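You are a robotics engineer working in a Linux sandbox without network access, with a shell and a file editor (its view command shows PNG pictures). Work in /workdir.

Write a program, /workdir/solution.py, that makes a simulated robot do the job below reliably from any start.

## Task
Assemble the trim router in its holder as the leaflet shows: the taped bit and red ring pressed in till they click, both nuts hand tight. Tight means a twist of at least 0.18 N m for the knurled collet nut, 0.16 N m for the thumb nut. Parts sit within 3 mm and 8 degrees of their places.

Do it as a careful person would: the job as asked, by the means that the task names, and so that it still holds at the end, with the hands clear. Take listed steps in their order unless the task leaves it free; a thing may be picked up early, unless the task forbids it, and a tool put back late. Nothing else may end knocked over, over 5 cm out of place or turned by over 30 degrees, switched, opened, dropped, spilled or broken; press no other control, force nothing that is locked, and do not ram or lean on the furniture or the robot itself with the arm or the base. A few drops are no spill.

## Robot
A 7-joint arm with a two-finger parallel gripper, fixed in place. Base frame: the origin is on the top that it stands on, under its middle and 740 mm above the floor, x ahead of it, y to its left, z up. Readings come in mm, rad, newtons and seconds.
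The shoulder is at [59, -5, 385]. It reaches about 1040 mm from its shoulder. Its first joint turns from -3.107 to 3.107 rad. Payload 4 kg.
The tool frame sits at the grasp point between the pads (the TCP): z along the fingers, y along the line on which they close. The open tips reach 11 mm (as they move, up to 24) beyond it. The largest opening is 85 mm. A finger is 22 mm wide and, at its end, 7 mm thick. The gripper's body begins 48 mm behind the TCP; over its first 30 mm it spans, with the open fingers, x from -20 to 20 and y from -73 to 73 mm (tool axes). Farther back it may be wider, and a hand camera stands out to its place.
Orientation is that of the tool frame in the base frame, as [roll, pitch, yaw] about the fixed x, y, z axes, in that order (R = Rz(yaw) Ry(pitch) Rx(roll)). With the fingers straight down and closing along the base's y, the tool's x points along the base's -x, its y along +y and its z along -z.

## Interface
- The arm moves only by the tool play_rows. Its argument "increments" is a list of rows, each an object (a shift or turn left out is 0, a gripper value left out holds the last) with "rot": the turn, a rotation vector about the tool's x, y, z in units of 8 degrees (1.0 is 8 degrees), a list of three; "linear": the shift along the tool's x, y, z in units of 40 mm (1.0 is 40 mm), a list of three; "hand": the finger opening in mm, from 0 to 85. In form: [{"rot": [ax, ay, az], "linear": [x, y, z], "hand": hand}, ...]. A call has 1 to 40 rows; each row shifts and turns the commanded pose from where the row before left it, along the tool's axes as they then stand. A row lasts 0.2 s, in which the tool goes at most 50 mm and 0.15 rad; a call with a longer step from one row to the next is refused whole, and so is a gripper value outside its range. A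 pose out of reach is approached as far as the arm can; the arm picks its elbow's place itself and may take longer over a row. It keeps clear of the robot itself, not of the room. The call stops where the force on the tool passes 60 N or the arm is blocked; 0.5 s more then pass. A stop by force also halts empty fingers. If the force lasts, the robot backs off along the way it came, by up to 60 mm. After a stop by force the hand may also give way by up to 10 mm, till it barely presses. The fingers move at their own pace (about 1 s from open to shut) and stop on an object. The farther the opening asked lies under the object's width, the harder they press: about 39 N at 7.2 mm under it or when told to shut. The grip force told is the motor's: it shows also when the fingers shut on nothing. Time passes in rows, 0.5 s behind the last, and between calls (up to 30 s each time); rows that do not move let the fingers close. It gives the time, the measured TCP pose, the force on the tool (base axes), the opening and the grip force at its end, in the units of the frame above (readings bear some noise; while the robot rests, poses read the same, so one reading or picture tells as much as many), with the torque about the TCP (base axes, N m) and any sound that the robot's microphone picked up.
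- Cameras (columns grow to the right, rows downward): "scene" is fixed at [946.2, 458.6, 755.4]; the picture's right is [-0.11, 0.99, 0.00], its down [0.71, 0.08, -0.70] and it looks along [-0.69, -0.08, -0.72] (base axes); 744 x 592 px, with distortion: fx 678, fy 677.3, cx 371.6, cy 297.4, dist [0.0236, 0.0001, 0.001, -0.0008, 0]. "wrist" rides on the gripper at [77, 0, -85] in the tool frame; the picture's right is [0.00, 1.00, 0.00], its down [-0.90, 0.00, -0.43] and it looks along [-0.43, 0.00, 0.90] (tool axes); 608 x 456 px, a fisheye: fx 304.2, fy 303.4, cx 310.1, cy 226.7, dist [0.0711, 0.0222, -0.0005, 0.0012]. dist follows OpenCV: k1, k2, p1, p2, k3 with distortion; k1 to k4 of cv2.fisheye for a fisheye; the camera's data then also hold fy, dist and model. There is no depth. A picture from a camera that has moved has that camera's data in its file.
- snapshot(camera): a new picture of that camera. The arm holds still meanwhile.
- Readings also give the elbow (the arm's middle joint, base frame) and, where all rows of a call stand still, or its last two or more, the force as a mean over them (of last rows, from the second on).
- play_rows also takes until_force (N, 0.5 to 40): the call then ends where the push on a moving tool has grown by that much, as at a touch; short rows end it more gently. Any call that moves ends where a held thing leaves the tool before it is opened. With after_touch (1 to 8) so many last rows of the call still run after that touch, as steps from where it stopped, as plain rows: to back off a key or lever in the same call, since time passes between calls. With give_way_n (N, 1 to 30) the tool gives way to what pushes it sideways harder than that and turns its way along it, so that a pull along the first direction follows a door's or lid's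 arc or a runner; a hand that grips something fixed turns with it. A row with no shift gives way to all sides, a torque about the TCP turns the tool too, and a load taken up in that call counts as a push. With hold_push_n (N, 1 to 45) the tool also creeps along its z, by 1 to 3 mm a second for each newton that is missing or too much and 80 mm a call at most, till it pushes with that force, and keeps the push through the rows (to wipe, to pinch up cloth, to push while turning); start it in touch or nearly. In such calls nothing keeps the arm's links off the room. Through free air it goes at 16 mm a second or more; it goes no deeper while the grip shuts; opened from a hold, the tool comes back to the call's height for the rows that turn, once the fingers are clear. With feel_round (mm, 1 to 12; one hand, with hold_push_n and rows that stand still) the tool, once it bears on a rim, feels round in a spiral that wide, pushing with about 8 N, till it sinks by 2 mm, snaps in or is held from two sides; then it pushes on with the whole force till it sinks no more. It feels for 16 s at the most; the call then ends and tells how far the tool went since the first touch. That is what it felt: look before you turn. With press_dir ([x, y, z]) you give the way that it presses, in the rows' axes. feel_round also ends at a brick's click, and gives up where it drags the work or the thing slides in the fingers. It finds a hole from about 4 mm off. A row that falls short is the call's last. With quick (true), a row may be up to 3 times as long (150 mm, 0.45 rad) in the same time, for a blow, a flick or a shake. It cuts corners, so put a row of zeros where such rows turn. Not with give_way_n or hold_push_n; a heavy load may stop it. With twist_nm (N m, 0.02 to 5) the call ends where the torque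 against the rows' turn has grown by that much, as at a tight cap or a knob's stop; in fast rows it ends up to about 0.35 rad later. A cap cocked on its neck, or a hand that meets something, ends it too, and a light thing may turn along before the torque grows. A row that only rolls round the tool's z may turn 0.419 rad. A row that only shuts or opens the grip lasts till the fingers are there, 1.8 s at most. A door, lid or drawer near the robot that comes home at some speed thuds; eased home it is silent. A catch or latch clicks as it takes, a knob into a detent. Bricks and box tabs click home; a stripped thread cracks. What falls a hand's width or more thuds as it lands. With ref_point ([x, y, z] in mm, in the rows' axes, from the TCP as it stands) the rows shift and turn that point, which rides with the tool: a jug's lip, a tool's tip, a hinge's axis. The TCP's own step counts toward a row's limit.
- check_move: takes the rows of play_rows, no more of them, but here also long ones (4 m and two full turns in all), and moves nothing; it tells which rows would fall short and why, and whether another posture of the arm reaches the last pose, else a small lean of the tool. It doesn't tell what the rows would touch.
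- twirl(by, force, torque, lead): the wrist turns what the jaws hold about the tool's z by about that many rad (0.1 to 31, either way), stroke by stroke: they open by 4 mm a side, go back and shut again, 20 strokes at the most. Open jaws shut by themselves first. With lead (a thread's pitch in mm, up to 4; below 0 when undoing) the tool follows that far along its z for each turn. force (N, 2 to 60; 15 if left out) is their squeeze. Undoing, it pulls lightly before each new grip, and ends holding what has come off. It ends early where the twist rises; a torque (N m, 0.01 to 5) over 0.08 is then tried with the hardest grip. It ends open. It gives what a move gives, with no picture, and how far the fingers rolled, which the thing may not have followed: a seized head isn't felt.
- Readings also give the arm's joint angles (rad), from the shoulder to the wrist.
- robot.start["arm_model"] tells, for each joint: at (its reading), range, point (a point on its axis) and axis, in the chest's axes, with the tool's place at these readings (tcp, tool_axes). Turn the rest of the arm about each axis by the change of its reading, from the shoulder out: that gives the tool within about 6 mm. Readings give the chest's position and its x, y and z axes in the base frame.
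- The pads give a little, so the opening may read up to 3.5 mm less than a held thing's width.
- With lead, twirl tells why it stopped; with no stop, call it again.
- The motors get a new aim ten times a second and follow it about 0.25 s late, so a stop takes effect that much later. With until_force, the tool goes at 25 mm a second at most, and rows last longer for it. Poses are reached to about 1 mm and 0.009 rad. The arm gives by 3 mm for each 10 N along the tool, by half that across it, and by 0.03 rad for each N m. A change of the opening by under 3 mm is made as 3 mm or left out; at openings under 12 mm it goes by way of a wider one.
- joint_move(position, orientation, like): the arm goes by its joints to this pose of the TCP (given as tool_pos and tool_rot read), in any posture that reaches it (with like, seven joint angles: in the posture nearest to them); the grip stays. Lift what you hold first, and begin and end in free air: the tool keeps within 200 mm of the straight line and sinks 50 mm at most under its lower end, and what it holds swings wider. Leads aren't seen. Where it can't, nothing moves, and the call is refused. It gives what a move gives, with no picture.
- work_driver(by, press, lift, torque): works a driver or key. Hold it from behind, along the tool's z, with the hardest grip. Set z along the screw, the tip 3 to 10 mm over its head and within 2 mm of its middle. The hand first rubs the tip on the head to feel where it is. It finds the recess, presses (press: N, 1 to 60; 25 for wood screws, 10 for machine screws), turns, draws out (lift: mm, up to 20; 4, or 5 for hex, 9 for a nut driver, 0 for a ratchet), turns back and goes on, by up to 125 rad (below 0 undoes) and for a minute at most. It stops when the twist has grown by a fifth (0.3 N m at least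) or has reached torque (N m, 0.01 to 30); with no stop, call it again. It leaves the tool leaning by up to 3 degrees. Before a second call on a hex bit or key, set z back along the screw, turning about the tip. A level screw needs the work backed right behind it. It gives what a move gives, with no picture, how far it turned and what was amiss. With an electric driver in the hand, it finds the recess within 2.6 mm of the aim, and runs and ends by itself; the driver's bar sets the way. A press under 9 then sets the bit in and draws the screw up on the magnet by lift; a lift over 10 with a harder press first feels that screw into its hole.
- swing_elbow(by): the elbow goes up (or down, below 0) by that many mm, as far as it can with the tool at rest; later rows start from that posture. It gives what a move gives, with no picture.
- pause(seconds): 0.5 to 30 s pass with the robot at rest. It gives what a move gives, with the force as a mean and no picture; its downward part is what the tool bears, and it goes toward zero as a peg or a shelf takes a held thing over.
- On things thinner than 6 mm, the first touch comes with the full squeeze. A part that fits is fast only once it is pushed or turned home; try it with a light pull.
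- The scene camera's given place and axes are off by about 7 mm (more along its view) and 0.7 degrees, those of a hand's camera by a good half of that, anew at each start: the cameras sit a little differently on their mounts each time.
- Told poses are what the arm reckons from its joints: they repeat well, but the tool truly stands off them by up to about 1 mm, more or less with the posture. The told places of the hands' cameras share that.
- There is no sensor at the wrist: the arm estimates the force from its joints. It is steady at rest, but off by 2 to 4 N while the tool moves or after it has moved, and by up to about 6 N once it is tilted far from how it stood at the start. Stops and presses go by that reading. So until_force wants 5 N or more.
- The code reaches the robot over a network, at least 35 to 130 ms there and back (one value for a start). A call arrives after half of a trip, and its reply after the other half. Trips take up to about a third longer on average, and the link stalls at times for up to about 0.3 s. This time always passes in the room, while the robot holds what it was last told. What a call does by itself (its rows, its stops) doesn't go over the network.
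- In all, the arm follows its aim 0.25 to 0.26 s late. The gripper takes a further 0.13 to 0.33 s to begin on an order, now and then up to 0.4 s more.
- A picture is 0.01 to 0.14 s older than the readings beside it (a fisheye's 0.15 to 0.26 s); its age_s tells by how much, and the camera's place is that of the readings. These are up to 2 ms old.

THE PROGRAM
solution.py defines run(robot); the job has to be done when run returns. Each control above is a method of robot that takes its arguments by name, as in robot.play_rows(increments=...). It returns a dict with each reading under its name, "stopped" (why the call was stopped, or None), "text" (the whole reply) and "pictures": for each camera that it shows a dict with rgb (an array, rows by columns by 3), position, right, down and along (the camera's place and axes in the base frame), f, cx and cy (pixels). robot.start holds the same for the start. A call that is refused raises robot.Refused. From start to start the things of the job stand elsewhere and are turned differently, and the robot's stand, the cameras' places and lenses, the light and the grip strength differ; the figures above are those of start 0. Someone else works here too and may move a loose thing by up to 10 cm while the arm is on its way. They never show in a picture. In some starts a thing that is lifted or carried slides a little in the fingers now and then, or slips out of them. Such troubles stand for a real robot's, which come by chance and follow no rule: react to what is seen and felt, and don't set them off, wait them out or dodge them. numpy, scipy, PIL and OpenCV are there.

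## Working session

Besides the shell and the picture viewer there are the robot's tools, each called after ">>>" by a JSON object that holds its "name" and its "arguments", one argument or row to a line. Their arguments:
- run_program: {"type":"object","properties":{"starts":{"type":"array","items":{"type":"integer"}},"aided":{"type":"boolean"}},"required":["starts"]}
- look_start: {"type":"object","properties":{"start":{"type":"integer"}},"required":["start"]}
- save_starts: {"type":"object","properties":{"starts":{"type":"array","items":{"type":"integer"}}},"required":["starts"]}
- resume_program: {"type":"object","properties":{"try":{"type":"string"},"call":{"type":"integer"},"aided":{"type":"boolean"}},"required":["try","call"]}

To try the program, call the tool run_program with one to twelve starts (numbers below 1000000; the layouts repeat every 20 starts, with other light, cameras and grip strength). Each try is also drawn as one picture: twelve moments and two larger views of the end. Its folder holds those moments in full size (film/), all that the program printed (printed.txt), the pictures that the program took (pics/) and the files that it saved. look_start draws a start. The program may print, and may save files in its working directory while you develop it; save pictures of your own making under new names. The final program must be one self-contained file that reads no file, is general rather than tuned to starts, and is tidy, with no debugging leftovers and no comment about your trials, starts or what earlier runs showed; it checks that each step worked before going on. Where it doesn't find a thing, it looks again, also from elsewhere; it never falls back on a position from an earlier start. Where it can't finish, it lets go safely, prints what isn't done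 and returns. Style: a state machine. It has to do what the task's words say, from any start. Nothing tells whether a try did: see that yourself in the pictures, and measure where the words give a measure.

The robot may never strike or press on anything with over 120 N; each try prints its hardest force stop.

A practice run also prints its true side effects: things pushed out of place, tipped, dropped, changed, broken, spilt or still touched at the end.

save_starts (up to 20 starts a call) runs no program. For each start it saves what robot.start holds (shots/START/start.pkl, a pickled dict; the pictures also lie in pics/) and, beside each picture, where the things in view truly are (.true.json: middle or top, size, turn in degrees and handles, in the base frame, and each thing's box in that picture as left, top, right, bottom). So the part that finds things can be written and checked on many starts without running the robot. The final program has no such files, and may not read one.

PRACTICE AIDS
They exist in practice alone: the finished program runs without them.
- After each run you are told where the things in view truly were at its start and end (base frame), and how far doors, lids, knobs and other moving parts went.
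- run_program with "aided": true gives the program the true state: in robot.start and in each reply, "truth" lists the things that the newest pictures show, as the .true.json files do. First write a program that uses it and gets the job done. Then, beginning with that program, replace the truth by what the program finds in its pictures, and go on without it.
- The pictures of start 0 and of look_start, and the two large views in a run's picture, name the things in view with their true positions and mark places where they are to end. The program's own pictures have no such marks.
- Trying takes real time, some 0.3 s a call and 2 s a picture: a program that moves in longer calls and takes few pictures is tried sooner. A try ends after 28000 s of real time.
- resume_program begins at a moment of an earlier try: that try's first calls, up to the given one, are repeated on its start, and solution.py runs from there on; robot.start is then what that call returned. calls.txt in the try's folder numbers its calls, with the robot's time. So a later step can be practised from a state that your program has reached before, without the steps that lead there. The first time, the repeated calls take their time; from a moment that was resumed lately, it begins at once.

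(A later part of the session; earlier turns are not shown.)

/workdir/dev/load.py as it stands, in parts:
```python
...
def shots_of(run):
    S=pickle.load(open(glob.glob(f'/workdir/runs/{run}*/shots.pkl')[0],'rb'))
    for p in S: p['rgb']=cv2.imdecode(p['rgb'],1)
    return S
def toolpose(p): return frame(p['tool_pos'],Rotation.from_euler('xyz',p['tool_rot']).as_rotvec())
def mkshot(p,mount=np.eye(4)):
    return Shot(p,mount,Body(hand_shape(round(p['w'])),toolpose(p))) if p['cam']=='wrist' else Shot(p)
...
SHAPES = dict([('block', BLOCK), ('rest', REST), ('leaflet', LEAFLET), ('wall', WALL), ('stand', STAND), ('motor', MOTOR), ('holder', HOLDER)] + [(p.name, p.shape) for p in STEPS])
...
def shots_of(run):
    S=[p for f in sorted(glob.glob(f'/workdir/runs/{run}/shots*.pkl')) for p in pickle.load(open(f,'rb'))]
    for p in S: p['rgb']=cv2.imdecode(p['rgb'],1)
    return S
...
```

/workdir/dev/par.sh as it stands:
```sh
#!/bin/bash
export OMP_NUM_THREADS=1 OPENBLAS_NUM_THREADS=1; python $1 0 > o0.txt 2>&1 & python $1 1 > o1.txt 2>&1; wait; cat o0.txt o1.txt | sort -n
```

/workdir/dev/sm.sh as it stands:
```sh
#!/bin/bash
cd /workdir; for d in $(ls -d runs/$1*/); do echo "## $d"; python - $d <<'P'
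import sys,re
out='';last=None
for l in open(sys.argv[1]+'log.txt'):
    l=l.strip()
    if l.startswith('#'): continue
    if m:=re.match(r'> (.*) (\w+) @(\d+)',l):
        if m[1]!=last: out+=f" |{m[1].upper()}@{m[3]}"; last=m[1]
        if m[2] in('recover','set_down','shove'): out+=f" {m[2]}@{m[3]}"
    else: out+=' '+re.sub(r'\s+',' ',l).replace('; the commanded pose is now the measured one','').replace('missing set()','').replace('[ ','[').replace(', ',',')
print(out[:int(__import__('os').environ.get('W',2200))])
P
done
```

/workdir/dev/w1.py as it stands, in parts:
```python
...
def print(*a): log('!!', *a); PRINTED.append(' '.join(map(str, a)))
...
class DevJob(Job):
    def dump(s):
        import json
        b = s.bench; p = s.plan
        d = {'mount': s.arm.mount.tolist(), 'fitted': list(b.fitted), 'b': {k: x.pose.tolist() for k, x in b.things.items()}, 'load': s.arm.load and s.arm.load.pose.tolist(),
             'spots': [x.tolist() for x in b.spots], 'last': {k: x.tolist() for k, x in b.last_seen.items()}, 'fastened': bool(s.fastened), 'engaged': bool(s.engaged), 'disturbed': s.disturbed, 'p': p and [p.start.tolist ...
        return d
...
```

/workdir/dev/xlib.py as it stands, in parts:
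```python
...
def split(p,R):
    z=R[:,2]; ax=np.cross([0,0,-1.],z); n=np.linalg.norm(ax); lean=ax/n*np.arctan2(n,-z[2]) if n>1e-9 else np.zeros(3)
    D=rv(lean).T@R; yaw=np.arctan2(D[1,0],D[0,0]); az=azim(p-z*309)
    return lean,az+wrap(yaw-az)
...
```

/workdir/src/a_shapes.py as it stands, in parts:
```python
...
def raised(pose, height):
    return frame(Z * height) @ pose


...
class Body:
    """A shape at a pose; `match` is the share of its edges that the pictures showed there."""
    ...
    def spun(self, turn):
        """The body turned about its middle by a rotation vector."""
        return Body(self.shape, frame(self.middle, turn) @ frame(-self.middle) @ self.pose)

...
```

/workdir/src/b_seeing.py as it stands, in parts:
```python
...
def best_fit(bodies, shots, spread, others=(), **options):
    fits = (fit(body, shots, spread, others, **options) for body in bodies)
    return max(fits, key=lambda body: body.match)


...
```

>>> {"name": "run_program", "arguments": {
  "starts": [21,22,23,24,25,26,29],
  "aided": true
}}

```text
start 21: the program ran to its end; ended at 1194 s after 460 calls; force stops 0; side effects: none; picture: runs/026_start21/film.png
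truly, at the start (base frame, mm): brass collet middle [493.0, -128.0, 12.0], turned 54.0 degrees; depth collar middle [274.0, -41.0, 7.0], turned 35.0 degrees; trimmer base middle [506.0, -569.0, 59.0], turned 142.0 degrees; sole plate middle [359.0, -399.0, 19.0], turned -28.0 degrees; edge fence middle [580.0, -229.0, 7.0], turned -94.0 degrees; knurled collet nut middle [284.0, -164.0, 9.0], turned 92.0 degrees; taped groove bit middle [361.0, -270.0, 6.0], turned 179.0 degrees; insert ring middle [439.0, -440.0, 19.0], turned -28.0 degrees; thumb nut middle [602.0, -479.0, 8.0], turned 84.0 degrees; leaflet middle [386.0, 97.0, 133.0], turned -44.0 degrees; trimmer motor middle [428.0, -237.0, 84.0], turned -45.0 degrees
truly, at the end (base frame, mm): depth collar middle [428.0, -237.0, 88.0], turned -47.0 degrees; trimmer base middle [438.0, -249.0, 154.0], turned -49.0 degrees; sole plate middle [438.0, -249.0, 184.0], turned -49.0 degrees; edge fence middle [463.0, -278.0, 194.0], turned -49.0 degrees; knurled collet nut middle [428.0, -237.0, 161.0], turned 24.0 degrees; taped groove bit middle [428.0, -237.0, 167.0], turned -153.0 degrees; insert ring middle [428.0, -238.0, 184.0], turned -23.0 degrees; thumb nut middle [463.0, -278.0, 209.0], turned -49.0 degrees; trimmer motor middle [428.0, -237.0, 84.0], turned -47.0 degrees; ribbed rest middle [385.0, -413.0, 8.0], turned -28.0 degrees; shank block middle [216.0, -180.0, 9.0], turned -45.0 degrees; leaflet middle [386.0, 97.0, 133.0], turned -44.0 degrees
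The router is assembled.

start 22: the program ran to its end; ended at 987 s after 384 calls; force stops 0; side effects: none; picture: runs/026_start22/film.png
truly, at the start (base frame, mm): brass collet middle [484.0, -267.0, 12.0], turned -44.0 degrees; depth collar middle [376.0, -191.0, 7.0], turned 35.0 degrees; trimmer base middle [589.0, -494.0, 59.0], turned 161.0 degrees; sole plate middle [402.0, -458.0, 19.0], turned -42.0 degrees; edge fence middle [562.0, -229.0, 7.0], turned 59.0 degrees; knurled collet nut middle [253.0, -386.0, 9.0], turned 97.0 degrees; taped groove bit middle [324.0, -263.0, 6.0], turned -58.0 degrees; insert ring middle [469.0, -518.0, 19.0], turned -42.0 degrees; thumb nut middle [335.0, -370.0, 8.0], turned -164.0 degrees; leaflet middle [385.0, 70.0, 133.0], turned -45.0 degrees; trimmer motor middle [428.0, -308.0, 84.0], turned -45.0 degrees
truly, at the end (base frame, mm): depth collar middle [428.0, -308.0, 88.0], turned -48.0 degrees; trimmer base middle [438.0, -319.0, 154.0], turned -47.0 degrees; sole plate middle [438.0, -320.0, 184.0], turned -47.0 degrees; edge fence middle [464.0, -347.0, 194.0], turned 133.0 degrees; knurled collet nut middle [428.0, -308.0, 161.0], turned 89.0 degrees; taped groove bit middle [428.0, -308.0, 167.0], turned -133.0 degrees; insert ring middle [428.0, -308.0, 184.0], turned -32.0 degrees; thumb nut middle [464.0, -347.0, 209.0], turned 169.0 degrees; trimmer motor middle [428.0, -308.0, 84.0], turned -47.0 degrees; ribbed rest middle [424.0, -478.0, 8.0], turned -42.0 degrees; shank block middle [216.0, -251.0, 9.0], turned -45.0 degrees; leaflet middle [385.0, 70.0, 133.0], turned -45.0 degrees
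The router is assembled.

start 23: the program ran to its end; ended at 1236 s after 500 calls; force stops 0; side effects: none; picture: runs/026_start23/film.png
truly, at the start (base frame, mm): brass collet middle [315.0, 200.0, 12.0], turned -1.0 degrees; depth collar middle [257.0, 350.0, 7.0], turned 98.0 degrees; trimmer base middle [432.0, 359.0, 59.0], turned -62.0 degrees; sole plate middle [574.0, 520.0, 19.0], turned 20.0 degrees; edge fence middle [430.0, 710.0, 7.0], turned -59.0 degrees; knurled collet nut middle [241.0, 512.0, 9.0], turned -42.0 degrees; taped groove bit middle [453.0, 454.0, 6.0], turned -163.0 degrees; insert ring middle [658.0, 551.0, 19.0], turned 20.0 degrees; thumb nut middle [476.0, 561.0, 8.0], turned -42.0 degrees; leaflet middle [-61.0, 401.0, 133.0], turned 45.0 degrees; trimmer motor middle [343.0, 463.0, 84.0], turned 45.0 degrees
truly, at the end (base frame, mm): depth collar middle [343.0, 463.0, 88.0], turned 42.0 degrees; trimmer base middle [355.0, 474.0, 154.0], turned 42.0 degrees; sole plate middle [355.0, 474.0, 184.0], turned 42.0 degrees; edge fence middle [383.0, 499.0, 194.0], turned 42.0 degrees; knurled collet nut middle [343.0, 463.0, 161.0], turned -124.0 degrees; taped groove bit middle [343.0, 463.0, 167.0], turned 16.0 degrees; insert ring middle [344.0, 464.0, 184.0], turned 72.0 degrees; thumb nut middle [383.0, 500.0, 209.0], turned -72.0 degrees; trimmer motor middle [343.0, 463.0, 84.0], turned 43.0 degrees; ribbed rest middle [602.0, 530.0, 8.0], turned 20.0 degrees; shank block middle [286.0, 251.0, 9.0], turned 45.0 degrees
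The router is assembled.

start 24: the program ran to its end; ended at 968 s after 371 calls; force stops 0; side effects: none; picture: runs/026_start24/film.png
truly, at the start (base frame, mm): brass collet middle [659.0, -93.0, 12.0], turned -77.0 degrees; depth collar middle [326.0, -51.0, 7.0], turned 152.0 degrees; trimmer base middle [653.0, 191.0, 59.0], turned 168.0 degrees; sole plate middle [583.0, -15.0, 19.0], turned -3.0 degrees; edge fence middle [795.0, 17.0, 7.0], turned -122.0 degrees; knurled collet nut middle [429.0, 6.0, 9.0], turned 150.0 degrees; taped groove bit middle [463.0, -65.0, 6.0], turned -109.0 degrees; insert ring middle [672.0, -20.0, 19.0], turned -3.0 degrees; thumb nut middle [682.0, 327.0, 8.0], turned 160.0 degrees; leaflet middle [291.0, 343.0, 133.0], turned 11.0 degrees; trimmer motor middle [520.0, 135.0, 84.0], turned 0.0 degrees
truly, at the end (base frame, mm): depth collar middle [520.0, 135.0, 88.0], turned -2.0 degrees; trimmer base middle [536.0, 135.0, 154.0], turned -2.0 degrees; sole plate middle [536.0, 135.0, 184.0], turned -3.0 degrees; edge fence middle [574.0, 133.0, 194.0], turned -2.0 degrees; knurled collet nut middle [520.0, 135.0, 161.0], turned 143.0 degrees; taped groove bit middle [520.0, 135.0, 168.0], turned -71.0 degrees; insert ring middle [521.0, 135.0, 184.0], turned 10.0 degrees; thumb nut middle [574.0, 133.0, 209.0], turned 119.0 degrees; trimmer motor middle [520.0, 135.0, 84.0], turned -2.0 degrees; ribbed rest middle [613.0, -17.0, 8.0], turned -3.0 degrees; leaflet middle [291.0, 343.0, 133.0], turned 11.0 degrees; shank block middle [330.0, 25.0, 9.0], turned 0.0 degrees
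The router is assembled.

start 25: the program ran to its end; ended at 1043 s after 408 calls; force stops 0; side effects: none; picture: runs/026_start25/film.png
truly, at the start (base frame, mm): brass collet middle [532.0, -401.0, 12.0], turned -141.0 degrees; depth collar middle [282.0, -323.0, 7.0], turned 44.0 degrees; trimmer base middle [624.0, -398.0, 59.0], turned 150.0 degrees; sole plate middle [500.0, -463.0, 19.0], turned -60.0 degrees; edge fence middle [669.0, -273.0, 7.0], turned 70.0 degrees; knurled collet nut middle [426.0, -107.0, 9.0], turned 122.0 degrees; taped groove bit middle [360.0, -218.0, 6.0], turned -162.0 degrees; insert ring middle [544.0, -541.0, 19.0], turned -60.0 degrees; thumb nut middle [392.0, -150.0, 8.0], turned 103.0 degrees; leaflet middle [525.0, 17.0, 133.0], turned -45.0 degrees
truly, at the end (base frame, mm): depth collar middle [463.0, -272.0, 88.0], turned -48.0 degrees; trimmer base middle [474.0, -284.0, 154.0], turned -48.0 degrees; sole plate middle [474.0, -284.0, 184.0], turned -49.0 degrees; edge fence middle [499.0, -313.0, 194.0], turned 131.0 degrees; knurled collet nut middle [463.0, -272.0, 161.0], turned 71.0 degrees; taped groove bit middle [463.0, -272.0, 167.0], turned 167.0 degrees; insert ring middle [464.0, -273.0, 184.0], turned 162.0 degrees; thumb nut middle [499.0, -313.0, 209.0], turned 45.0 degrees; trimmer motor middle [463.0, -272.0, 84.0], turned -47.0 degrees; leaflet middle [525.0, 17.0, 133.0], turned -45.0 degrees; ribbed rest middle [514.0, -489.0, 8.0], turned -60.0 degrees; shank block middle [251.0, -216.0, 9.0], turned -45.0 degrees
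The router is assembled.

start 26: the program ran to its end; ended at 1190 s after 469 calls; force stops 0; side effects: none; picture: runs/026_start26/film.png
truly, at the start (base frame, mm): brass collet middle [640.0, 49.0, 12.0], turned -33.0 degrees; depth collar middle [528.0, -59.0, 7.0], turned -164.0 degrees; trimmer base middle [638.0, 225.0, 59.0], turned 104.0 degrees; sole plate middle [749.0, -88.0, 19.0], turned -5.0 degrees; edge fence middle [892.0, 33.0, 7.0], turned 141.0 degrees; knurled collet nut middle [418.0, 110.0, 9.0], turned 95.0 degrees; taped groove bit middle [378.0, 55.0, 6.0], turned -113.0 degrees; insert ring middle [839.0, -96.0, 19.0], turned -5.0 degrees; thumb nut middle [693.0, -16.0, 8.0], turned -163.0 degrees; leaflet middle [281.0, 318.0, 133.0], turned -4.0 degrees
truly, at the end (base frame, mm): depth collar middle [570.0, 85.0, 88.0], turned -3.0 degrees; trimmer base middle [586.0, 84.0, 154.0], turned -3.0 degrees; sole plate middle [586.0, 84.0, 184.0], turned -4.0 degrees; edge fence middle [624.0, 82.0, 194.0], turned 176.0 degrees; knurled collet nut middle [570.0, 85.0, 161.0], turned 72.0 degrees; taped groove bit middle [570.0, 85.0, 167.0], turned 69.0 degrees; insert ring middle [571.0, 85.0, 184.0], turned -2.0 degrees; thumb nut middle [624.0, 82.0, 209.0], turned -176.0 degrees; trimmer motor middle [570.0, 85.0, 84.0], turned -2.0 degrees; ribbed rest middle [779.0, -91.0, 8.0], turned -5.0 degrees; shank block middle [380.0, -25.0, 9.0], turned 0.0 degrees; leaflet middle [281.0, 318.0, 133.0], turned -4.0 degrees
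The router is assembled.

start 29: the program ran to its end; ended at 1149 s after 440 calls; force stops 0; side effects: none; picture: runs/026_start29/film.png
truly, at the start (base frame, mm): brass collet middle [199.0, 189.0, 12.0], turned 113.0 degrees; depth collar middle [448.0, 331.0, 7.0], turned -40.0 degrees; trimmer base middle [238.0, 546.0, 59.0], turned -11.0 degrees; sole plate middle [428.0, 430.0, 19.0], turned 48.0 degrees; edge fence middle [424.0, 703.0, 7.0], turned -93.0 degrees; knurled collet nut middle [113.0, 346.0, 9.0], turned -133.0 degrees; taped groove bit middle [192.0, 337.0, 6.0], turned -72.0 degrees; insert ring middle [488.0, 497.0, 19.0], turned 48.0 degrees; thumb nut middle [526.0, 374.0, 8.0], turned -1.0 degrees; trimmer motor middle [272.0, 392.0, 84.0], turned 45.0 degrees; ribbed rest middle [448.0, 453.0, 8.0], turned 48.0 degrees; shank block middle [172.0, 199.0, 9.0], turned 61.0 degrees
truly, at the end (base frame, mm): depth collar middle [272.0, 392.0, 88.0], turned 43.0 degrees; trimmer base middle [283.0, 403.0, 154.0], turned 43.0 degrees; sole plate middle [284.0, 404.0, 184.0], turned 43.0 degrees; edge fence middle [311.0, 429.0, 194.0], turned 43.0 degrees; knurled collet nut middle [272.0, 392.0, 161.0], turned 176.0 degrees; taped groove bit middle [272.0, 392.0, 167.0], turned 28.0 degrees; insert ring middle [272.0, 393.0, 184.0], turned 60.0 degrees; thumb nut middle [311.0, 429.0, 209.0], turned -13.0 degrees; trimmer motor middle [272.0, 392.0, 84.0], turned 44.0 degrees; ribbed rest middle [448.0, 453.0, 8.0], turned 48.0 degrees; shank block middle [172.0, 199.0, 9.0], turned 61.0 degrees; leaflet middle [-98.0, 367.0, 133.0], turned 45.0 degrees
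The router is assembled.
```

```bash
cd /workdir/dev; sed -i 's/^print(out\[/out=re.sub(r"\\((0\\.\\d|1\\.[0-4]),z-?[01]\\.\\d,a[0-3],m0\\.[6-9]\\d\\)","",out); out=re.sub(r" m(0\\.[6-9]\\d|1.00)","",out); out=re.sub(r"\\((0\\.\\d|1\\.[0-4]),z(3|4|5|6|10|11|12|13)\\.\\d,a[0-2],m0\\.[6-9]\\d\\)","+",out); out=re.sub(" +"," ",out)\nprint(out[/' sm.sh; ./sm.sh 026
```

```text
## runs/026_start21/
 |COLLET@0 r4 |COLLET NUT@44 + |BIT@92 m0.49 r0 l14 shove@94 r5 l0 set_down@120 m0.59 + |COLLAR@185 l8 set_down@195 |BASE@235 l8 set_down@245 |SOLE PLATE@283 |RING@308 |FENCE@351 |THUMB NUT@376 l0 set_down@386 + |@450 !! The router is assembled.
## runs/026_start22/
 |COLLET@0 r2 l14 set_down@30 |COLLET NUT@66 + |BIT@115 m0.53 r3 + |COLLAR@168 |BASE@192 l8 set_down@202 |SOLE PLATE@239 |RING@263 |FENCE@306 |THUMB NUT@331 + |@383 !! The router is assembled.
## runs/026_start23/
 |COLLET@0 ERR2 = grip 14 shift [-0.02 -0.14 -0.17] pitch -1.7 m 0.61 true [1.4 -1.3 -0.8] t 0 0 = grip 15 shift [0.2 -0.13 0.58] pitch -0.5 m 0.63 true [2. -0.2 -0.6] t 0 0 CALLS 8 |COLLET NUT@51 + |BIT@99 m0.56 l0 set_down@109 m0.51 T[[449.0,589.0,6.0] y68 t84] !! bit,carry: the move ended early (stopped in row 8: the held thing left the tool) recover@135 m0.59 + |COLLAR@209 |BASE@234 |SOLE PLATE@259 l8 set_down@269 |RING@306 l20 set_down@316 |FENCE@374 l20 set_down@384 ERR2 T[[416.0,339.0,7.0] y-62 t0] !! fence,carry: the move ended early (stopped in row 4: the held thing left the tool) recover@408 |THUMB NUT@447 + |@499 !! The router is assembled.
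## runs/026_start24/
 |COLLET@0 |COLLET NUT@46 + |BIT@95 r5 + |COLLAR@152 |BASE@177 |SOLE PLATE@202 |RING@227 (1.0,z2.1,a1,m0.88) |FENCE@270 l8 set_down@280 |THUMB NUT@317 + |@370 !! The router is assembled.
## runs/026_start25/
 |COLLET@0 r6 |COLLET NUT@45 + |BIT@94 l0 set_down@104 m0.48 + |COLLAR@170 |BASE@195 l0 set_down@205 |SOLE PLATE@243 |RING@267 l0 set_down@277 |FENCE@330 |THUMB NUT@355 + |@407 !! The router is assembled.
## runs/026_start26/
 |COLLET@0 r3 l0 set_down@31 |COLLET NUT@67 + |BIT@116 l0 T[[329.0,40.0,6.0] y73 t84] !! bit,pick: it has moved recover@120 + |COLLAR@197 |BASE@221 |SOLE PLATE@246 T[[750.0,-87.0,19.0] y-5 t0] !! sole plate,pick: the move ended early (stopped in row 3: the held thing left the tool) recover@256 |RING@296 l14 set_down@306 |FENCE@359 l45 set_down@372 |THUMB NUT@416 + |@468 !! The router is assembled.
## runs/026_start29/
 |COLLET@0 r4 l14 set_down@30 |COLLET NUT@67 (0.2,z2.8,a0,m0.84) |BIT@116 r2 l0 set_down@126 m0.56 l0 set_down@148 m0.54 + |COLLAR@213 |BASE@238 |SOLE PLATE@263 |RING@287 |FENCE@329 l26 set_down@339 T[[177.0,447.0,7.0] y-31 t0] !! fence,pick: it has moved recover@355 r5 |THUMB NUT@386 + |@439 !! The router is assembled.
```

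>>> {"name": "run_program", "arguments": {
  "starts": [32,33,34,36,37,38,39],
  "aided": true
}}

```text
start 32: the program ran to its end; ended at 1250 s after 515 calls; force stops 1, the hardest at 60 N; side effects: none; picture: runs/027_start32/film.png
truly, at the start (base frame, mm): brass collet middle [634.0, 203.0, 12.0], turned -135.0 degrees; depth collar middle [500.0, 157.0, 7.0], turned 35.0 degrees; trimmer base middle [708.0, 169.0, 59.0], turned -108.0 degrees; sole plate middle [733.0, -20.0, 19.0], turned 19.0 degrees; edge fence middle [711.0, 266.0, 7.0], turned 95.0 degrees; knurled collet nut middle [785.0, 120.0, 9.0], turned -170.0 degrees; taped groove bit middle [370.0, 188.0, 6.0], turned -120.0 degrees; insert ring middle [819.0, 8.0, 19.0], turned 19.0 degrees; thumb nut middle [578.0, 264.0, 8.0], turned -106.0 degrees; shank block middle [430.0, 25.0, 9.0], turned 0.0 degrees; trimmer motor middle [620.0, 135.0, 84.0], turned 0.0 degrees
truly, at the end (base frame, mm): depth collar middle [620.0, 136.0, 88.0], turned -3.0 degrees; trimmer base middle [635.0, 134.0, 154.0], turned -4.0 degrees; sole plate middle [636.0, 134.0, 184.0], turned -4.0 degrees; edge fence middle [673.0, 131.0, 194.0], turned 176.0 degrees; knurled collet nut middle [620.0, 135.0, 161.0], turned -116.0 degrees; taped groove bit middle [620.0, 135.0, 167.0], turned -122.0 degrees; insert ring middle [621.0, 135.0, 184.0], turned 28.0 degrees; thumb nut middle [674.0, 131.0, 209.0], turned -163.0 degrees; trimmer motor middle [620.0, 135.0, 84.0], turned -2.0 degrees; ribbed rest middle [762.0, -11.0, 8.0], turned 19.0 degrees; shank block middle [430.0, 25.0, 9.0], turned 0.0 degrees
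The router is assembled.

start 33: the program ran to its end; ended at 1418 s after 579 calls; force stops 0; side effects: none; picture: runs/027_start33/film.png
truly, at the start (base frame, mm): brass collet middle [346.0, -512.0, 12.0], turned -10.0 degrees; depth collar middle [300.0, -264.0, 7.0], turned 3.0 degrees; trimmer base middle [557.0, -488.0, 59.0], turned 123.0 degrees; sole plate middle [375.0, -652.0, 19.0], turned -45.0 degrees; edge fence middle [545.0, -619.0, 7.0], turned -151.0 degrees; knurled collet nut middle [219.0, -533.0, 9.0], turned -47.0 degrees; taped groove bit middle [293.0, -496.0, 6.0], turned -164.0 degrees; insert ring middle [439.0, -715.0, 19.0], turned -45.0 degrees; thumb nut middle [287.0, -387.0, 8.0], turned 11.0 degrees; shank block middle [180.0, -357.0, 9.0], turned -45.0 degrees
truly, at the end (base frame, mm): depth collar middle [392.0, -414.0, 88.0], turned -48.0 degrees; trimmer base middle [403.0, -425.0, 154.0], turned -46.0 degrees; sole plate middle [403.0, -425.0, 184.0], turned -46.0 degrees; edge fence middle [429.0, -452.0, 194.0], turned 134.0 degrees; knurled collet nut middle [392.0, -414.0, 161.0], turned -38.0 degrees; taped groove bit middle [392.0, -414.0, 167.0], turned 29.0 degrees; insert ring middle [393.0, -414.0, 184.0], turned -118.0 degrees; thumb nut middle [430.0, -452.0, 209.0], turned -1.0 degrees; trimmer motor middle [392.0, -414.0, 84.0], turned -46.0 degrees; ribbed rest middle [396.0, -673.0, 8.0], turned -45.0 degrees; shank block middle [180.0, -357.0, 9.0], turned -45.0 degrees; leaflet middle [344.0, -56.0, 133.0], turned -46.0 degrees
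The router is assembled.

start 34: the program ran to its end; ended at 1115 s after 443 calls; force stops 0; side effects: none; picture: runs/027_start34/film.png
truly, at the start (base frame, mm): brass collet middle [568.0, 425.0, 12.0], turned -81.0 degrees; depth collar middle [196.0, 299.0, 7.0], turned 58.0 degrees; trimmer base middle [195.0, 643.0, 59.0], turned 17.0 degrees; sole plate middle [499.0, 502.0, 19.0], turned 23.0 degrees; edge fence middle [534.0, 718.0, 7.0], turned 135.0 degrees; knurled collet nut middle [436.0, 276.0, 9.0], turned -119.0 degrees; taped groove bit middle [413.0, 352.0, 6.0], turned -41.0 degrees; insert ring middle [581.0, 538.0, 19.0], turned 23.0 degrees; thumb nut middle [333.0, 580.0, 8.0], turned -169.0 degrees; trimmer motor middle [343.0, 463.0, 84.0], turned 45.0 degrees; leaflet middle [-29.0, 350.0, 133.0], turned 31.0 degrees; shank block middle [286.0, 251.0, 9.0], turned 45.0 degrees
truly, at the end (base frame, mm): depth collar middle [343.0, 463.0, 88.0], turned 42.0 degrees; trimmer base middle [355.0, 473.0, 154.0], turned 42.0 degrees; sole plate middle [355.0, 474.0, 184.0], turned 42.0 degrees; edge fence middle [383.0, 499.0, 194.0], turned -138.0 degrees; knurled collet nut middle [343.0, 463.0, 161.0], turned -111.0 degrees; taped groove bit middle [343.0, 463.0, 167.0], turned -45.0 degrees; insert ring middle [344.0, 464.0, 184.0], turned 101.0 degrees; thumb nut middle [384.0, 499.0, 209.0], turned 56.0 degrees; trimmer motor middle [343.0, 463.0, 84.0], turned 43.0 degrees; ribbed rest middle [526.0, 514.0, 8.0], turned 23.0 degrees; shank block middle [286.0, 251.0, 9.0], turned 45.0 degrees
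The router is assembled.

start 36: the program ran to its end; ended at 1022 s after 407 calls; force stops 0; side effects: none; picture: runs/027_start36/film.png
truly, at the start (base frame, mm): brass collet middle [298.0, -417.0, 12.0], turned -54.0 degrees; depth collar middle [212.0, -391.0, 7.0], turned -149.0 degrees; trimmer base middle [444.0, -336.0, 59.0], turned -142.0 degrees; sole plate middle [304.0, -516.0, 19.0], turned -49.0 degrees; edge fence middle [610.0, -411.0, 7.0], turned -54.0 degrees; knurled collet nut middle [222.0, -111.0, 9.0], turned -73.0 degrees; taped groove bit middle [197.0, -202.0, 6.0], turned -88.0 degrees; insert ring middle [363.0, -584.0, 19.0], turned -49.0 degrees; thumb nut middle [135.0, -350.0, 8.0], turned 166.0 degrees; trimmer motor middle [322.0, -272.0, 84.0], turned -45.0 degrees; ribbed rest middle [323.0, -538.0, 8.0], turned -49.0 degrees
truly, at the end (base frame, mm): depth collar middle [321.0, -272.0, 88.0], turned -48.0 degrees; trimmer base middle [332.0, -284.0, 154.0], turned -48.0 degrees; sole plate middle [332.0, -284.0, 184.0], turned -48.0 degrees; edge fence middle [358.0, -312.0, 194.0], turned -48.0 degrees; knurled collet nut middle [322.0, -272.0, 161.0], turned -113.0 degrees; taped groove bit middle [322.0, -272.0, 167.0], turned -89.0 degrees; insert ring middle [322.0, -273.0, 184.0], turned -34.0 degrees; thumb nut middle [358.0, -312.0, 209.0], turned 159.0 degrees; trimmer motor middle [322.0, -272.0, 84.0], turned -47.0 degrees; leaflet middle [352.0, 40.0, 133.0], turned -45.0 degrees; shank block middle [110.0, -216.0, 9.0], turned -45.0 degrees; ribbed rest middle [323.0, -539.0, 8.0], turned -49.0 degrees
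The router is assembled.

start 37: the program ran to its end; ended at 977 s after 383 calls; force stops 0; side effects: none; picture: runs/027_start37/film.png
truly, at the start (base frame, mm): brass collet middle [141.0, -280.0, 12.0], turned 14.0 degrees; depth collar middle [299.0, -196.0, 7.0], turned -56.0 degrees; trimmer base middle [560.0, -190.0, 59.0], turned 155.0 degrees; sole plate middle [506.0, -472.0, 19.0], turned -72.0 degrees; edge fence middle [649.0, -362.0, 7.0], turned -126.0 degrees; knurled collet nut middle [317.0, -460.0, 9.0], turned 168.0 degrees; taped groove bit middle [357.0, -396.0, 6.0], turned -171.0 degrees; insert ring middle [534.0, -558.0, 19.0], turned -72.0 degrees; thumb nut middle [246.0, -402.0, 8.0], turned 98.0 degrees; trimmer motor middle [428.0, -308.0, 84.0], turned -45.0 degrees; leaflet middle [377.0, 50.0, 133.0], turned -43.0 degrees; shank block middle [216.0, -251.0, 9.0], turned -45.0 degrees; ribbed rest middle [516.0, -501.0, 8.0], turned -72.0 degrees
truly, at the end (base frame, mm): depth collar middle [428.0, -308.0, 88.0], turned -48.0 degrees; trimmer base middle [438.0, -319.0, 154.0], turned -48.0 degrees; sole plate middle [439.0, -320.0, 184.0], turned -48.0 degrees; edge fence middle [464.0, -348.0, 194.0], turned -48.0 degrees; knurled collet nut middle [428.0, -308.0, 161.0], turned 160.0 degrees; taped groove bit middle [428.0, -308.0, 167.0], turned -136.0 degrees; insert ring middle [429.0, -308.0, 184.0], turned -122.0 degrees; thumb nut middle [464.0, -348.0, 209.0], turned 85.0 degrees; trimmer motor middle [428.0, -308.0, 84.0], turned -47.0 degrees; ribbed rest middle [516.0, -501.0, 8.0], turned -72.0 degrees; shank block middle [216.0, -251.0, 9.0], turned -45.0 degrees; leaflet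 middle [377.0, 50.0, 133.0], turned -43.0 degrees
The router is assembled.

start 38: the program ran to its end; ended at 1494 s after 575 calls; force stops 0; side effects: none; picture: runs/027_start38/film.png
truly, at the start (base frame, mm): brass collet middle [240.0, 591.0, 12.0], turned 167.0 degrees; depth collar middle [336.0, 299.0, 7.0], turned 6.0 degrees; trimmer base middle [345.0, 613.0, 59.0], turned -44.0 degrees; sole plate middle [494.0, 518.0, 19.0], turned 50.0 degrees; edge fence middle [456.0, 740.0, 7.0], turned -38.0 degrees; knurled collet nut middle [217.0, 326.0, 9.0], turned 109.0 degrees; taped groove bit middle [385.0, 489.0, 6.0], turned 51.0 degrees; insert ring middle [551.0, 587.0, 19.0], turned 50.0 degrees; thumb nut middle [415.0, 419.0, 8.0], turned -53.0 degrees; leaflet middle [-35.0, 356.0, 133.0], turned 34.0 degrees; trimmer motor middle [272.0, 463.0, 84.0], turned 45.0 degrees; shank block middle [216.0, 251.0, 9.0], turned 45.0 degrees
truly, at the end (base frame, mm): depth collar middle [272.0, 463.0, 88.0], turned 43.0 degrees; trimmer base middle [284.0, 474.0, 154.0], turned 42.0 degrees; sole plate middle [284.0, 474.0, 184.0], turned 42.0 degrees; edge fence middle [312.0, 500.0, 194.0], turned 42.0 degrees; knurled collet nut middle [272.0, 463.0, 161.0], turned 57.0 degrees; taped groove bit middle [272.0, 463.0, 168.0], turned -92.0 degrees; insert ring middle [273.0, 464.0, 184.0], turned 93.0 degrees; thumb nut middle [312.0, 500.0, 209.0], turned -19.0 degrees; trimmer motor middle [272.0, 463.0, 84.0], turned 43.0 degrees; ribbed rest middle [513.0, 541.0, 8.0], turned 50.0 degrees; shank block middle [216.0, 251.0, 9.0], turned 45.0 degrees; leaflet middle [-35.0, 356.0, 133.0], turned 34.0 degrees
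The router is assembled.

start 39: the program ran to its end; ended at 1110 s after 443 calls; force stops 0; side effects: none; picture: runs/027_start39/film.png
truly, at the start (base frame, mm): brass collet middle [254.0, -196.0, 12.0], turned -139.0 degrees; depth collar middle [270.0, -228.0, 7.0], turned 134.0 degrees; trimmer base middle [534.0, -310.0, 59.0], turned 42.0 degrees; sole plate middle [347.0, -547.0, 19.0], turned -41.0 degrees; edge fence middle [420.0, -431.0, 7.0], turned 161.0 degrees; knurled collet nut middle [46.0, -207.0, 9.0], turned -147.0 degrees; taped groove bit middle [251.0, -376.0, 6.0], turned -110.0 degrees; insert ring middle [414.0, -607.0, 19.0], turned -41.0 degrees; thumb nut middle [241.0, -309.0, 8.0], turned -93.0 degrees; trimmer motor middle [357.0, -308.0, 84.0], turned -45.0 degrees; shank block middle [145.0, -251.0, 9.0], turned -45.0 degrees; ribbed rest middle [369.0, -567.0, 8.0], turned -41.0 degrees
truly, at the end (base frame, mm): depth collar middle [357.0, -307.0, 88.0], turned -48.0 degrees; trimmer base middle [368.0, -319.0, 154.0], turned -47.0 degrees; sole plate middle [368.0, -319.0, 184.0], turned -47.0 degrees; edge fence middle [393.0, -347.0, 194.0], turned 133.0 degrees; knurled collet nut middle [357.0, -308.0, 161.0], turned -93.0 degrees; taped groove bit middle [357.0, -308.0, 168.0], turned -136.0 degrees; insert ring middle [358.0, -308.0, 184.0], turned -32.0 degrees; thumb nut middle [394.0, -347.0, 209.0], turned -118.0 degrees; trimmer motor middle [357.0, -308.0, 84.0], turned -47.0 degrees; leaflet middle [379.0, 7.0, 133.0], turned -42.0 degrees; shank block middle [145.0, -251.0, 9.0], turned -45.0 degrees; ribbed rest middle [369.0, -567.0, 8.0], turned -41.0 degrees
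The router is assembled.
```

```bash
cd /workdir/dev; ./sm.sh 027; grep -n -B4 -A4 "60 N\|passed\|over 60" ../runs/027_start32/log.txt | cut -c1-250 | head -30
```

```text
## runs/027_start32/
 |COLLET@0 r2 l20 set_down@30 |COLLET NUT@66 r7 l8 set_down@76 + |BIT@136 m0.59 l0 set_down@146 m0.51 l0 set_down@168 m0.53 + |COLLAR@234 |BASE@258 |SOLE PLATE@282 |RING@307 l8 set_down@317 (0.7,z2.0,a2,m0.88) |FENCE@370 T[[764.0,217.0,7.0] y98 t0] !! fence,pick: it has moved recover@374 l8 set_down@391 (2.4,z-0.1,a2,m0.76) T[[674.0,135.0,194.0] y180 t0] !! fence,inspect: it does not sit in its place recover@427 z186 CALLS 8 |THUMB NUT@462 m0.59 + |@514 !! The router is assembled.
## runs/027_start33/
 |COLLET@0 |COLLET NUT@45 + |BIT@94 m0.47 ERR2 l0 set_down@104 T[[248.0,-391.0,6.0] y74 t84] !! bit,carry: the move ended early (stopped in row 7: the held thing left the tool) recover@131 r3 l0 set_down@160 + |COLLAR@232 |BASE@257 l0 T[[560.0,-491.0,59.0] y122 t0] !! base,pick: the move ended early (stopped in row 3: the held thing left the tool) recover@267 l0 set_down@292 |SOLE PLATE@329 l0 set_down@339 |RING@376 l20 set_down@386 T[[270.0,-468.0,20.0] y-99 t120] !! ring,carry: the move ended early (stopped in row 7: the held thing left the tool) recover@410 t0/180 (0.1,z2.0,a2,m0.90) |FENCE@468 l14 T[[571.0,-576.0,7.0] y-150 t0] !! fence,pick: it has moved recover@472 l14 set_down@489 = grip 133 shift [-0.21 -0.09 1.73] pitch -0.2 m 0.91 true [-0. 0. 2.2] t 1 1 |THUMB NUT@526 r5 + |@578 !! The router is assembled.
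## runs/027_start34/
 |COLLET@0 |COLLET NUT@46 + |BIT@95 m0.57 r2 (0.7,z10.9,a0,m0.58) |COLLAR@151 |BASE@176 = grip 48 shift [0.04 0.31 -0.7 ] pitch 0.1 m 0.43 true [-0.1 0.1 -0.7] t 0 0 |SOLE PLATE@201 |RING@225 l8 set_down@235 |FENCE@291 l26 set_down@301 T[[443.0,341.0,7.0] y134 t0] !! fence,set_down: the move ended early (stopped in row 23: the held thing left the tool) recover@302 T[[456.0,319.0,8.0] y130 t1] !! fence,carry: the move ended early (stopped in row 7: the held thing left the tool) recover@329 |THUMB NUT@368 r2 l0 set_down@378 + |@442 !! The router is assembled.
## runs/027_start36/
 |COLLET@0 |COLLET NUT@45 l14 set_down@55 + |BIT@116 l8 set_down@126 l0 set_down@148 + |COLLAR@212 |BASE@237 |SOLE PLATE@262 |RING@287 |FENCE@328 |THUMB NUT@353 + |@406 !! The router is assembled.
## runs/027_start37/
 |COLLET@0 |COLLET NUT@45 = grip 21 shift [-1.32 0.1 0.11] pitch 0.8 m 0.61 true [-1.7 0.9 0.9] t 0 0 + |BIT@94 m0.57 + |COLLAR@143 |BASE@168 l0 set_down@178 |SOLE PLATE@215 |RING@239 l8 set_down@249 |FENCE@304 |THUMB NUT@329 + |@382 !! The router is assembled.
## runs/027_start38/
 |COLLET@0 |COLLET NUT@46 + |BIT@94 r4 l8 T[[437.0,562.0,6.0] y71 t84] !! bit,pick: the fingers missed it recover@103 m0.54 l0 set_down@134 + |COLLAR@201 |BASE@226 |SOLE PLATE@251 |RING@276 l14 set_down@286 |FENCE@339 l26 set_down@349 |THUMB NUT@385 T[[433.0,384.0,8.0] y105 t178] !! thumb nut,pick: the move ended early (stopped in row 3: the held thing left the tool) recover@395 t180/180 l0 set_down@420 t180/180 l0 set_down@442 t180/180 l36 set_down@468 t90/90 l36 set_down@501 + |@574 !! The router is assembled.
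## runs/027_start39/
 |COLLET@0 T[[254.0,-196.0,12.0] y-139 t0] !! collet,find: it was not in its place recover@23 r3 |COLLET NUT@60 l8 set_down@70 + |BIT@131 l0 set_down@141 m0.47 ERR4 T[[306.0,-432.0,6.0] y72 t84] !! bit,pick: it has moved recover@163 m0.56 + |COLLAR@223 |BASE@247 = grip 71 shift [-0.52 0.3 -0.77] pitch -0.9 m 0.36 true [-1.1 -0. -0.5] t 0 0 T[[368.0,-317.0,271.0] y-44 t0] !! base,carry: it has shifted in the fingers recover@261 set_down@261 |SOLE PLATE@298 |RING@323 |FENCE@366 |THUMB NUT@390 r7 + |@442 !! The router is assembled.
269-  #223 play_ {'n': 2} t=541 p=[621.5, 133.9, 218.4] F=[-1.8, 1.0, 8.9] M=[-0.06, -0.18, 0.15] w=0.0/37.3 q3567=0.1,-0.1,1.1,0.1  
270-  #224 play_ {'n': 2} t=542 p=[621.8, 134.1, 218.0] F=[-2.7, 0.7, 11.6] M=[-0.06, -0.15, 0.14] w=0.0/36.9 q3567=0.1,-0.1,1.1,0.1  
271-  #225 play_ {'n': 2} t=542 p=[622.1, 134.1, 217.7] F=[-4.0, 0.3, 15.1] M=[-0.05, -0.13, 0.13] w=0.0/36.4 q3567=0.1,-0.1,1.1,0.1  
272-  #226 play_ {'n': 2} t=544 p=[622.4, 134.1, 217.4] F=[-5.0, -0.4, 17.6] M=[0.03, -0.13, 0.16] w=0.0/36.7 q3567=0.1,-0.1,1.1,0.1  
273:  #227 play_ {'n': 2} t=545 p=[621.8, 134.3, 213.7] F=[-0.8, 0.5, 1.1] M=[0.08, -0.13, 0.08] w=0.0/0.1 q3567=0.1,-0.1,1.1,0.1 stopped in row 2: the force on the tool passed its limit at 60 N (the readings are from after the stop); the c {'heard':
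274:  #228 play_ {'n': 3} t=546 p=[620.0, 134.3, 223.5] F=[-0.9, 0.5, -1.4] M=[0.01, -0.11, 0.07] w=0.0/0.0 q3567=0.1,-0.1,1.1,0.1  {'stops so far': '1, the hardest at 60 N'}
275:  #229 play_ {'n': 2} t=547 p=[620.0, 134.1, 243.2] F=[-0.4, 1.3, -0.3] M=[0.12, 0.01, 0.09] w=0.0/0.1 q3567=0.1,-0.1,1.1,0.1  {'stops so far': '1, the hardest at 60 N'}
276-> bit inspect @229
277:  #230 play_ {'n': 21} t=552 p=[620.4, 114.1, 247.0] F=[-0.3, 0.8, -1.0] M=[0.02, 0.05, 0.27] w=0.0/0.1 q3567=0.6,-0.4,1.2,-1.5  {'stops so far': '1, the hardest at 60 N'}
278:  #231 play_ {'n': 1, 'hand': 85.0} t=554 p=[620.3, 114.0, 246.9] F=[-0.1, 0.8, -1.0] M=[0.01, 0.07, 0.28] w=85.3/0.0 q3567=0.6,-0.4,1.2,-1.5  {'stops so far': '1, the hardest at 60 N'}
279-  #232 snap 57 bit inspect
280:  #233 play_ {'n': 9} t=556 p=[608.3, 182.8, 252.2] F=[-0.8, 1.1, -1.1] M=[-0.03, -0.09, 0.1] w=85.3/0.0 q3567=0.5,-0.4,1.2,-1.4  {'stops so far': '1, the hardest at 60 N'}
281-  #234 snap 58 bit inspect
282-(0.2,z-0.0,a0,m0.60)
283-> collar find @234
284:  #235 play_ {'n': 12} t=560 p=[463.1, 210.3, 95.4] F=[-1.1, 1.2, -0.1] M=[-0.1, -0.19, 0.16] w=85.3/0.1 q3567=0.3,-0.4,0.6,-1.1  {'stops so far': '1, the hardest at 60 N'}
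285-  #236 snap 59 collar find
286-m0.73
287-> collar pick @236
288:  #237 play_ {'n': 21} t=565 p=[500.5, 157.5, 50.9] F=[-0.9, 0.2, 0.2] M=[0.26, -0.14, 0.23] w=85.3/0.2 q3567=-0.1,0.3,0.5,0.3  {'stops so far': '1, the hardest at 60 N'}
289-  #238 snap 60 collar pick
290:  #239 play_ {'n': 1, 'hand': 73.1} t=566 p=[500.5, 157.5, 50.8] F=[-1.0, 0.0, 0.1] M=[0.27, -0.16, 0.25] w=73.2/0.0 q3567=-0.1,0.3,0.5,0.3  {'stops so far': '1, the hardest at 60 N'}
291:  #240 play_ {'n': 2} t=568 p=[500.4, 157.8, 34.7] F=[-0.5, 1.3, 0.4] M=[0.1, -0.12, 0.1] w=73.2/0.0 q3567=-0.1,0.3,0.4,0.3  {'stops so far': '1, the hardest at 60 N'}
292:  #241 play_ {'until_force': 6.0, 'n': 2} t=568 p=[501.0, 158.0, 30.9] F=[-0.8, 0.9, 0.2] M=[0.13, -0.18, 0.08] w=73.2/0.1 q3567=-0.1,0.3,0.4,0.3  {'stops so far': '1, the hardest at 60 N'}
293:  #242 play_ {'until_force': 6.0, 'n': 2} t=569 p=[500.1, 157.2, 26.9] F=[-0.3, 0.0, -1.3] M=[0.37, -0.13, 0.1] w=73.2/0.0 q3567=-0.1,0.3,0.4,0.3  {'stops so far': '1, the hardest at 60 N'}
294:  #243 play_ {'n': 1, 'hand': 50.1} t=571 p=[500.8, 157.6, 27.6] F=[-0.4, 0.6, -0.2] M=[0.21, -0.13, 0.12] w=58.4/36.3 q3567=-0.1,0.3,0.4,0.3  {'stops so far': '1, the hardest at 60 N'}
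295:  #244 play_ {'n': 3} t=572 p=[501.0, 157.2, 63.1] F=[-0.6, 1.5, -0.6] M=[-0.03, 0.03, 0.06] w=58.4/36.2 q3567=-0.2,0.3,0.5,0.3  {'stops so far': '1, the hardest at 60 N'}
296-> collar carry @244
297-  #245 snap 61 collar carry
298:  #246 play_ {'n': 15} t=577 p=[620.8, 135.6, 237.5] F=[-0.4, 0.0, -0.5] M=[0.31, -0.13, 0.14] w=58.4/36.1 q3567=-0.1,0.1,1.1,-0.0  {'stops so far': '1, the hardest at 60 N'}
```

```bash
cd /workdir/dev; grep -h "heard" ../runs/027_start33/log.txt | cut -c1-120,190-300; for d in ../runs/02[567]*; do echo -n "$(grep -c "'snap'" $d/log.txt) "; done; echo; cat > g2.py <<'E'
exec(open('load.py').read())
import collections
R=collections.defaultdict(list)
for i,d in enumerate(sorted(glob.glob('/workdir/runs/02[567]*'))):
    if i%2!=int(sys.argv[1]): continue
    run=d.split('/')[-1]
    for k,p in enumerate(shots_of(run)):
        if 'load' in p:
            sh=mkshot(p,p['mount']); T=toolpose(p); e=Body(SHAPES[p['part']],T@p['load'])
            f=lambda e:best_fit([Body(e.shape,raised(e.pose,-z)) for z in (0,2.5,5,8)],[sh],(0.5,0.3,1.5,0,0.05,0),axes=T)
            wrong=[f(Body(e.shape,raised(e.pose,-16))).match, f(e.spun(T[:3,1]*0.3)).match]
            R[p['part']].append((f(e).match,*wrong,run,k))
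pickle.dump(R,open(f'/tmp/g2_{sys.argv[1]}.pkl','wb'))
E
./par.sh g2.py; python - <<'E'
import pickle,numpy as np
A,B=[pickle.load(open(f'/tmp/g2_{i}.pkl','rb')) for i in (0,1)]
for k in A:
    r=A[k]+B[k]; m=np.array([x[:3] for x in r]); print(k,len(r),'true',np.percentile(m[:,0],[0,5,50]).round(2),'wrong16',np.percentile(m[:,1],[50,95,100]).round(2),'pitch',np.percentile(m[:,2],[50,95,100]).round(2),min(r)[3:])
E
```

```text
  #225 play_ {'n': 2} t=505 p=[393.8, -415.2, 213.1] F=[-0.7, 1.9, 18.9] M=[-0.03, 0.18, 0.13] w=0.0/35.2 q3567=0.1,-0.1
  #410 play_ {'n': 14} t=921 p=[312.5, -450.2, 227.4] F=[2.4, 0.4, 0.7] M=[-0.3, 0.33, -0.04] w=19.3/0.1 q3567=0.0,-0.0, pose is now the measured one {'heard': 'thud'}
  #461 play_ {'n': 2} t=1008 p=[393.8, -415.1, 211.3] F=[-3.9, 5.3, 30.8] M=[0.14, 0.32, 0.1] w=18.8/1.2 q3567=0.0,-0.0,
2 2 2 2 2 2 2 2 2 2 2 2 2 2 2 2 2 2 2 2 
collet 60 true [0.51 0.54 0.76] wrong16 [0.4  0.51 0.53] pitch [0.36 0.59 0.6 ] ('027_start34', 15)
collet nut 60 true [0.48 0.55 0.67] wrong16 [0.24 0.3  0.33] pitch [0.3  0.55 0.78] ('026_start23', 23)
bit 62 true [0.6  0.71 0.85] wrong16 [0.37 0.57 0.62] pitch [0.38 0.96 1.  ] ('027_start32', 54)
collar 60 true [0.58 0.6  0.73] wrong16 [0.28 0.37 0.39] pitch [0.25 0.32 0.33] ('025_start0', 43)
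base 63 true [0.36 0.46 0.52] wrong16 [0.09 0.15 0.18] pitch [0.11 0.14 0.16] ('027_start39', 71)
sole plate 60 true [0.65 0.68 0.79] wrong16 [0.07 0.11 0.15] pitch [0.15 0.2  0.21] ('026_start24', 56)
ring 61 true [0.69 0.74 0.82] wrong16 [0.18 0.32 0.35] pitch [0.47 0.86 0.93] ('027_start39', 91)
fence 66 true [0.72 0.76 0.89] wrong16 [0.18 0.28 0.32] pitch [0.37 0.69 0.87] ('027_start37', 83)
thumb nut 60 true [0.75 0.79 0.9 ] wrong16 [0.14 0.21 0.3 ] pitch [0.61 0.91 0.92] ('027_start34', 107)
```

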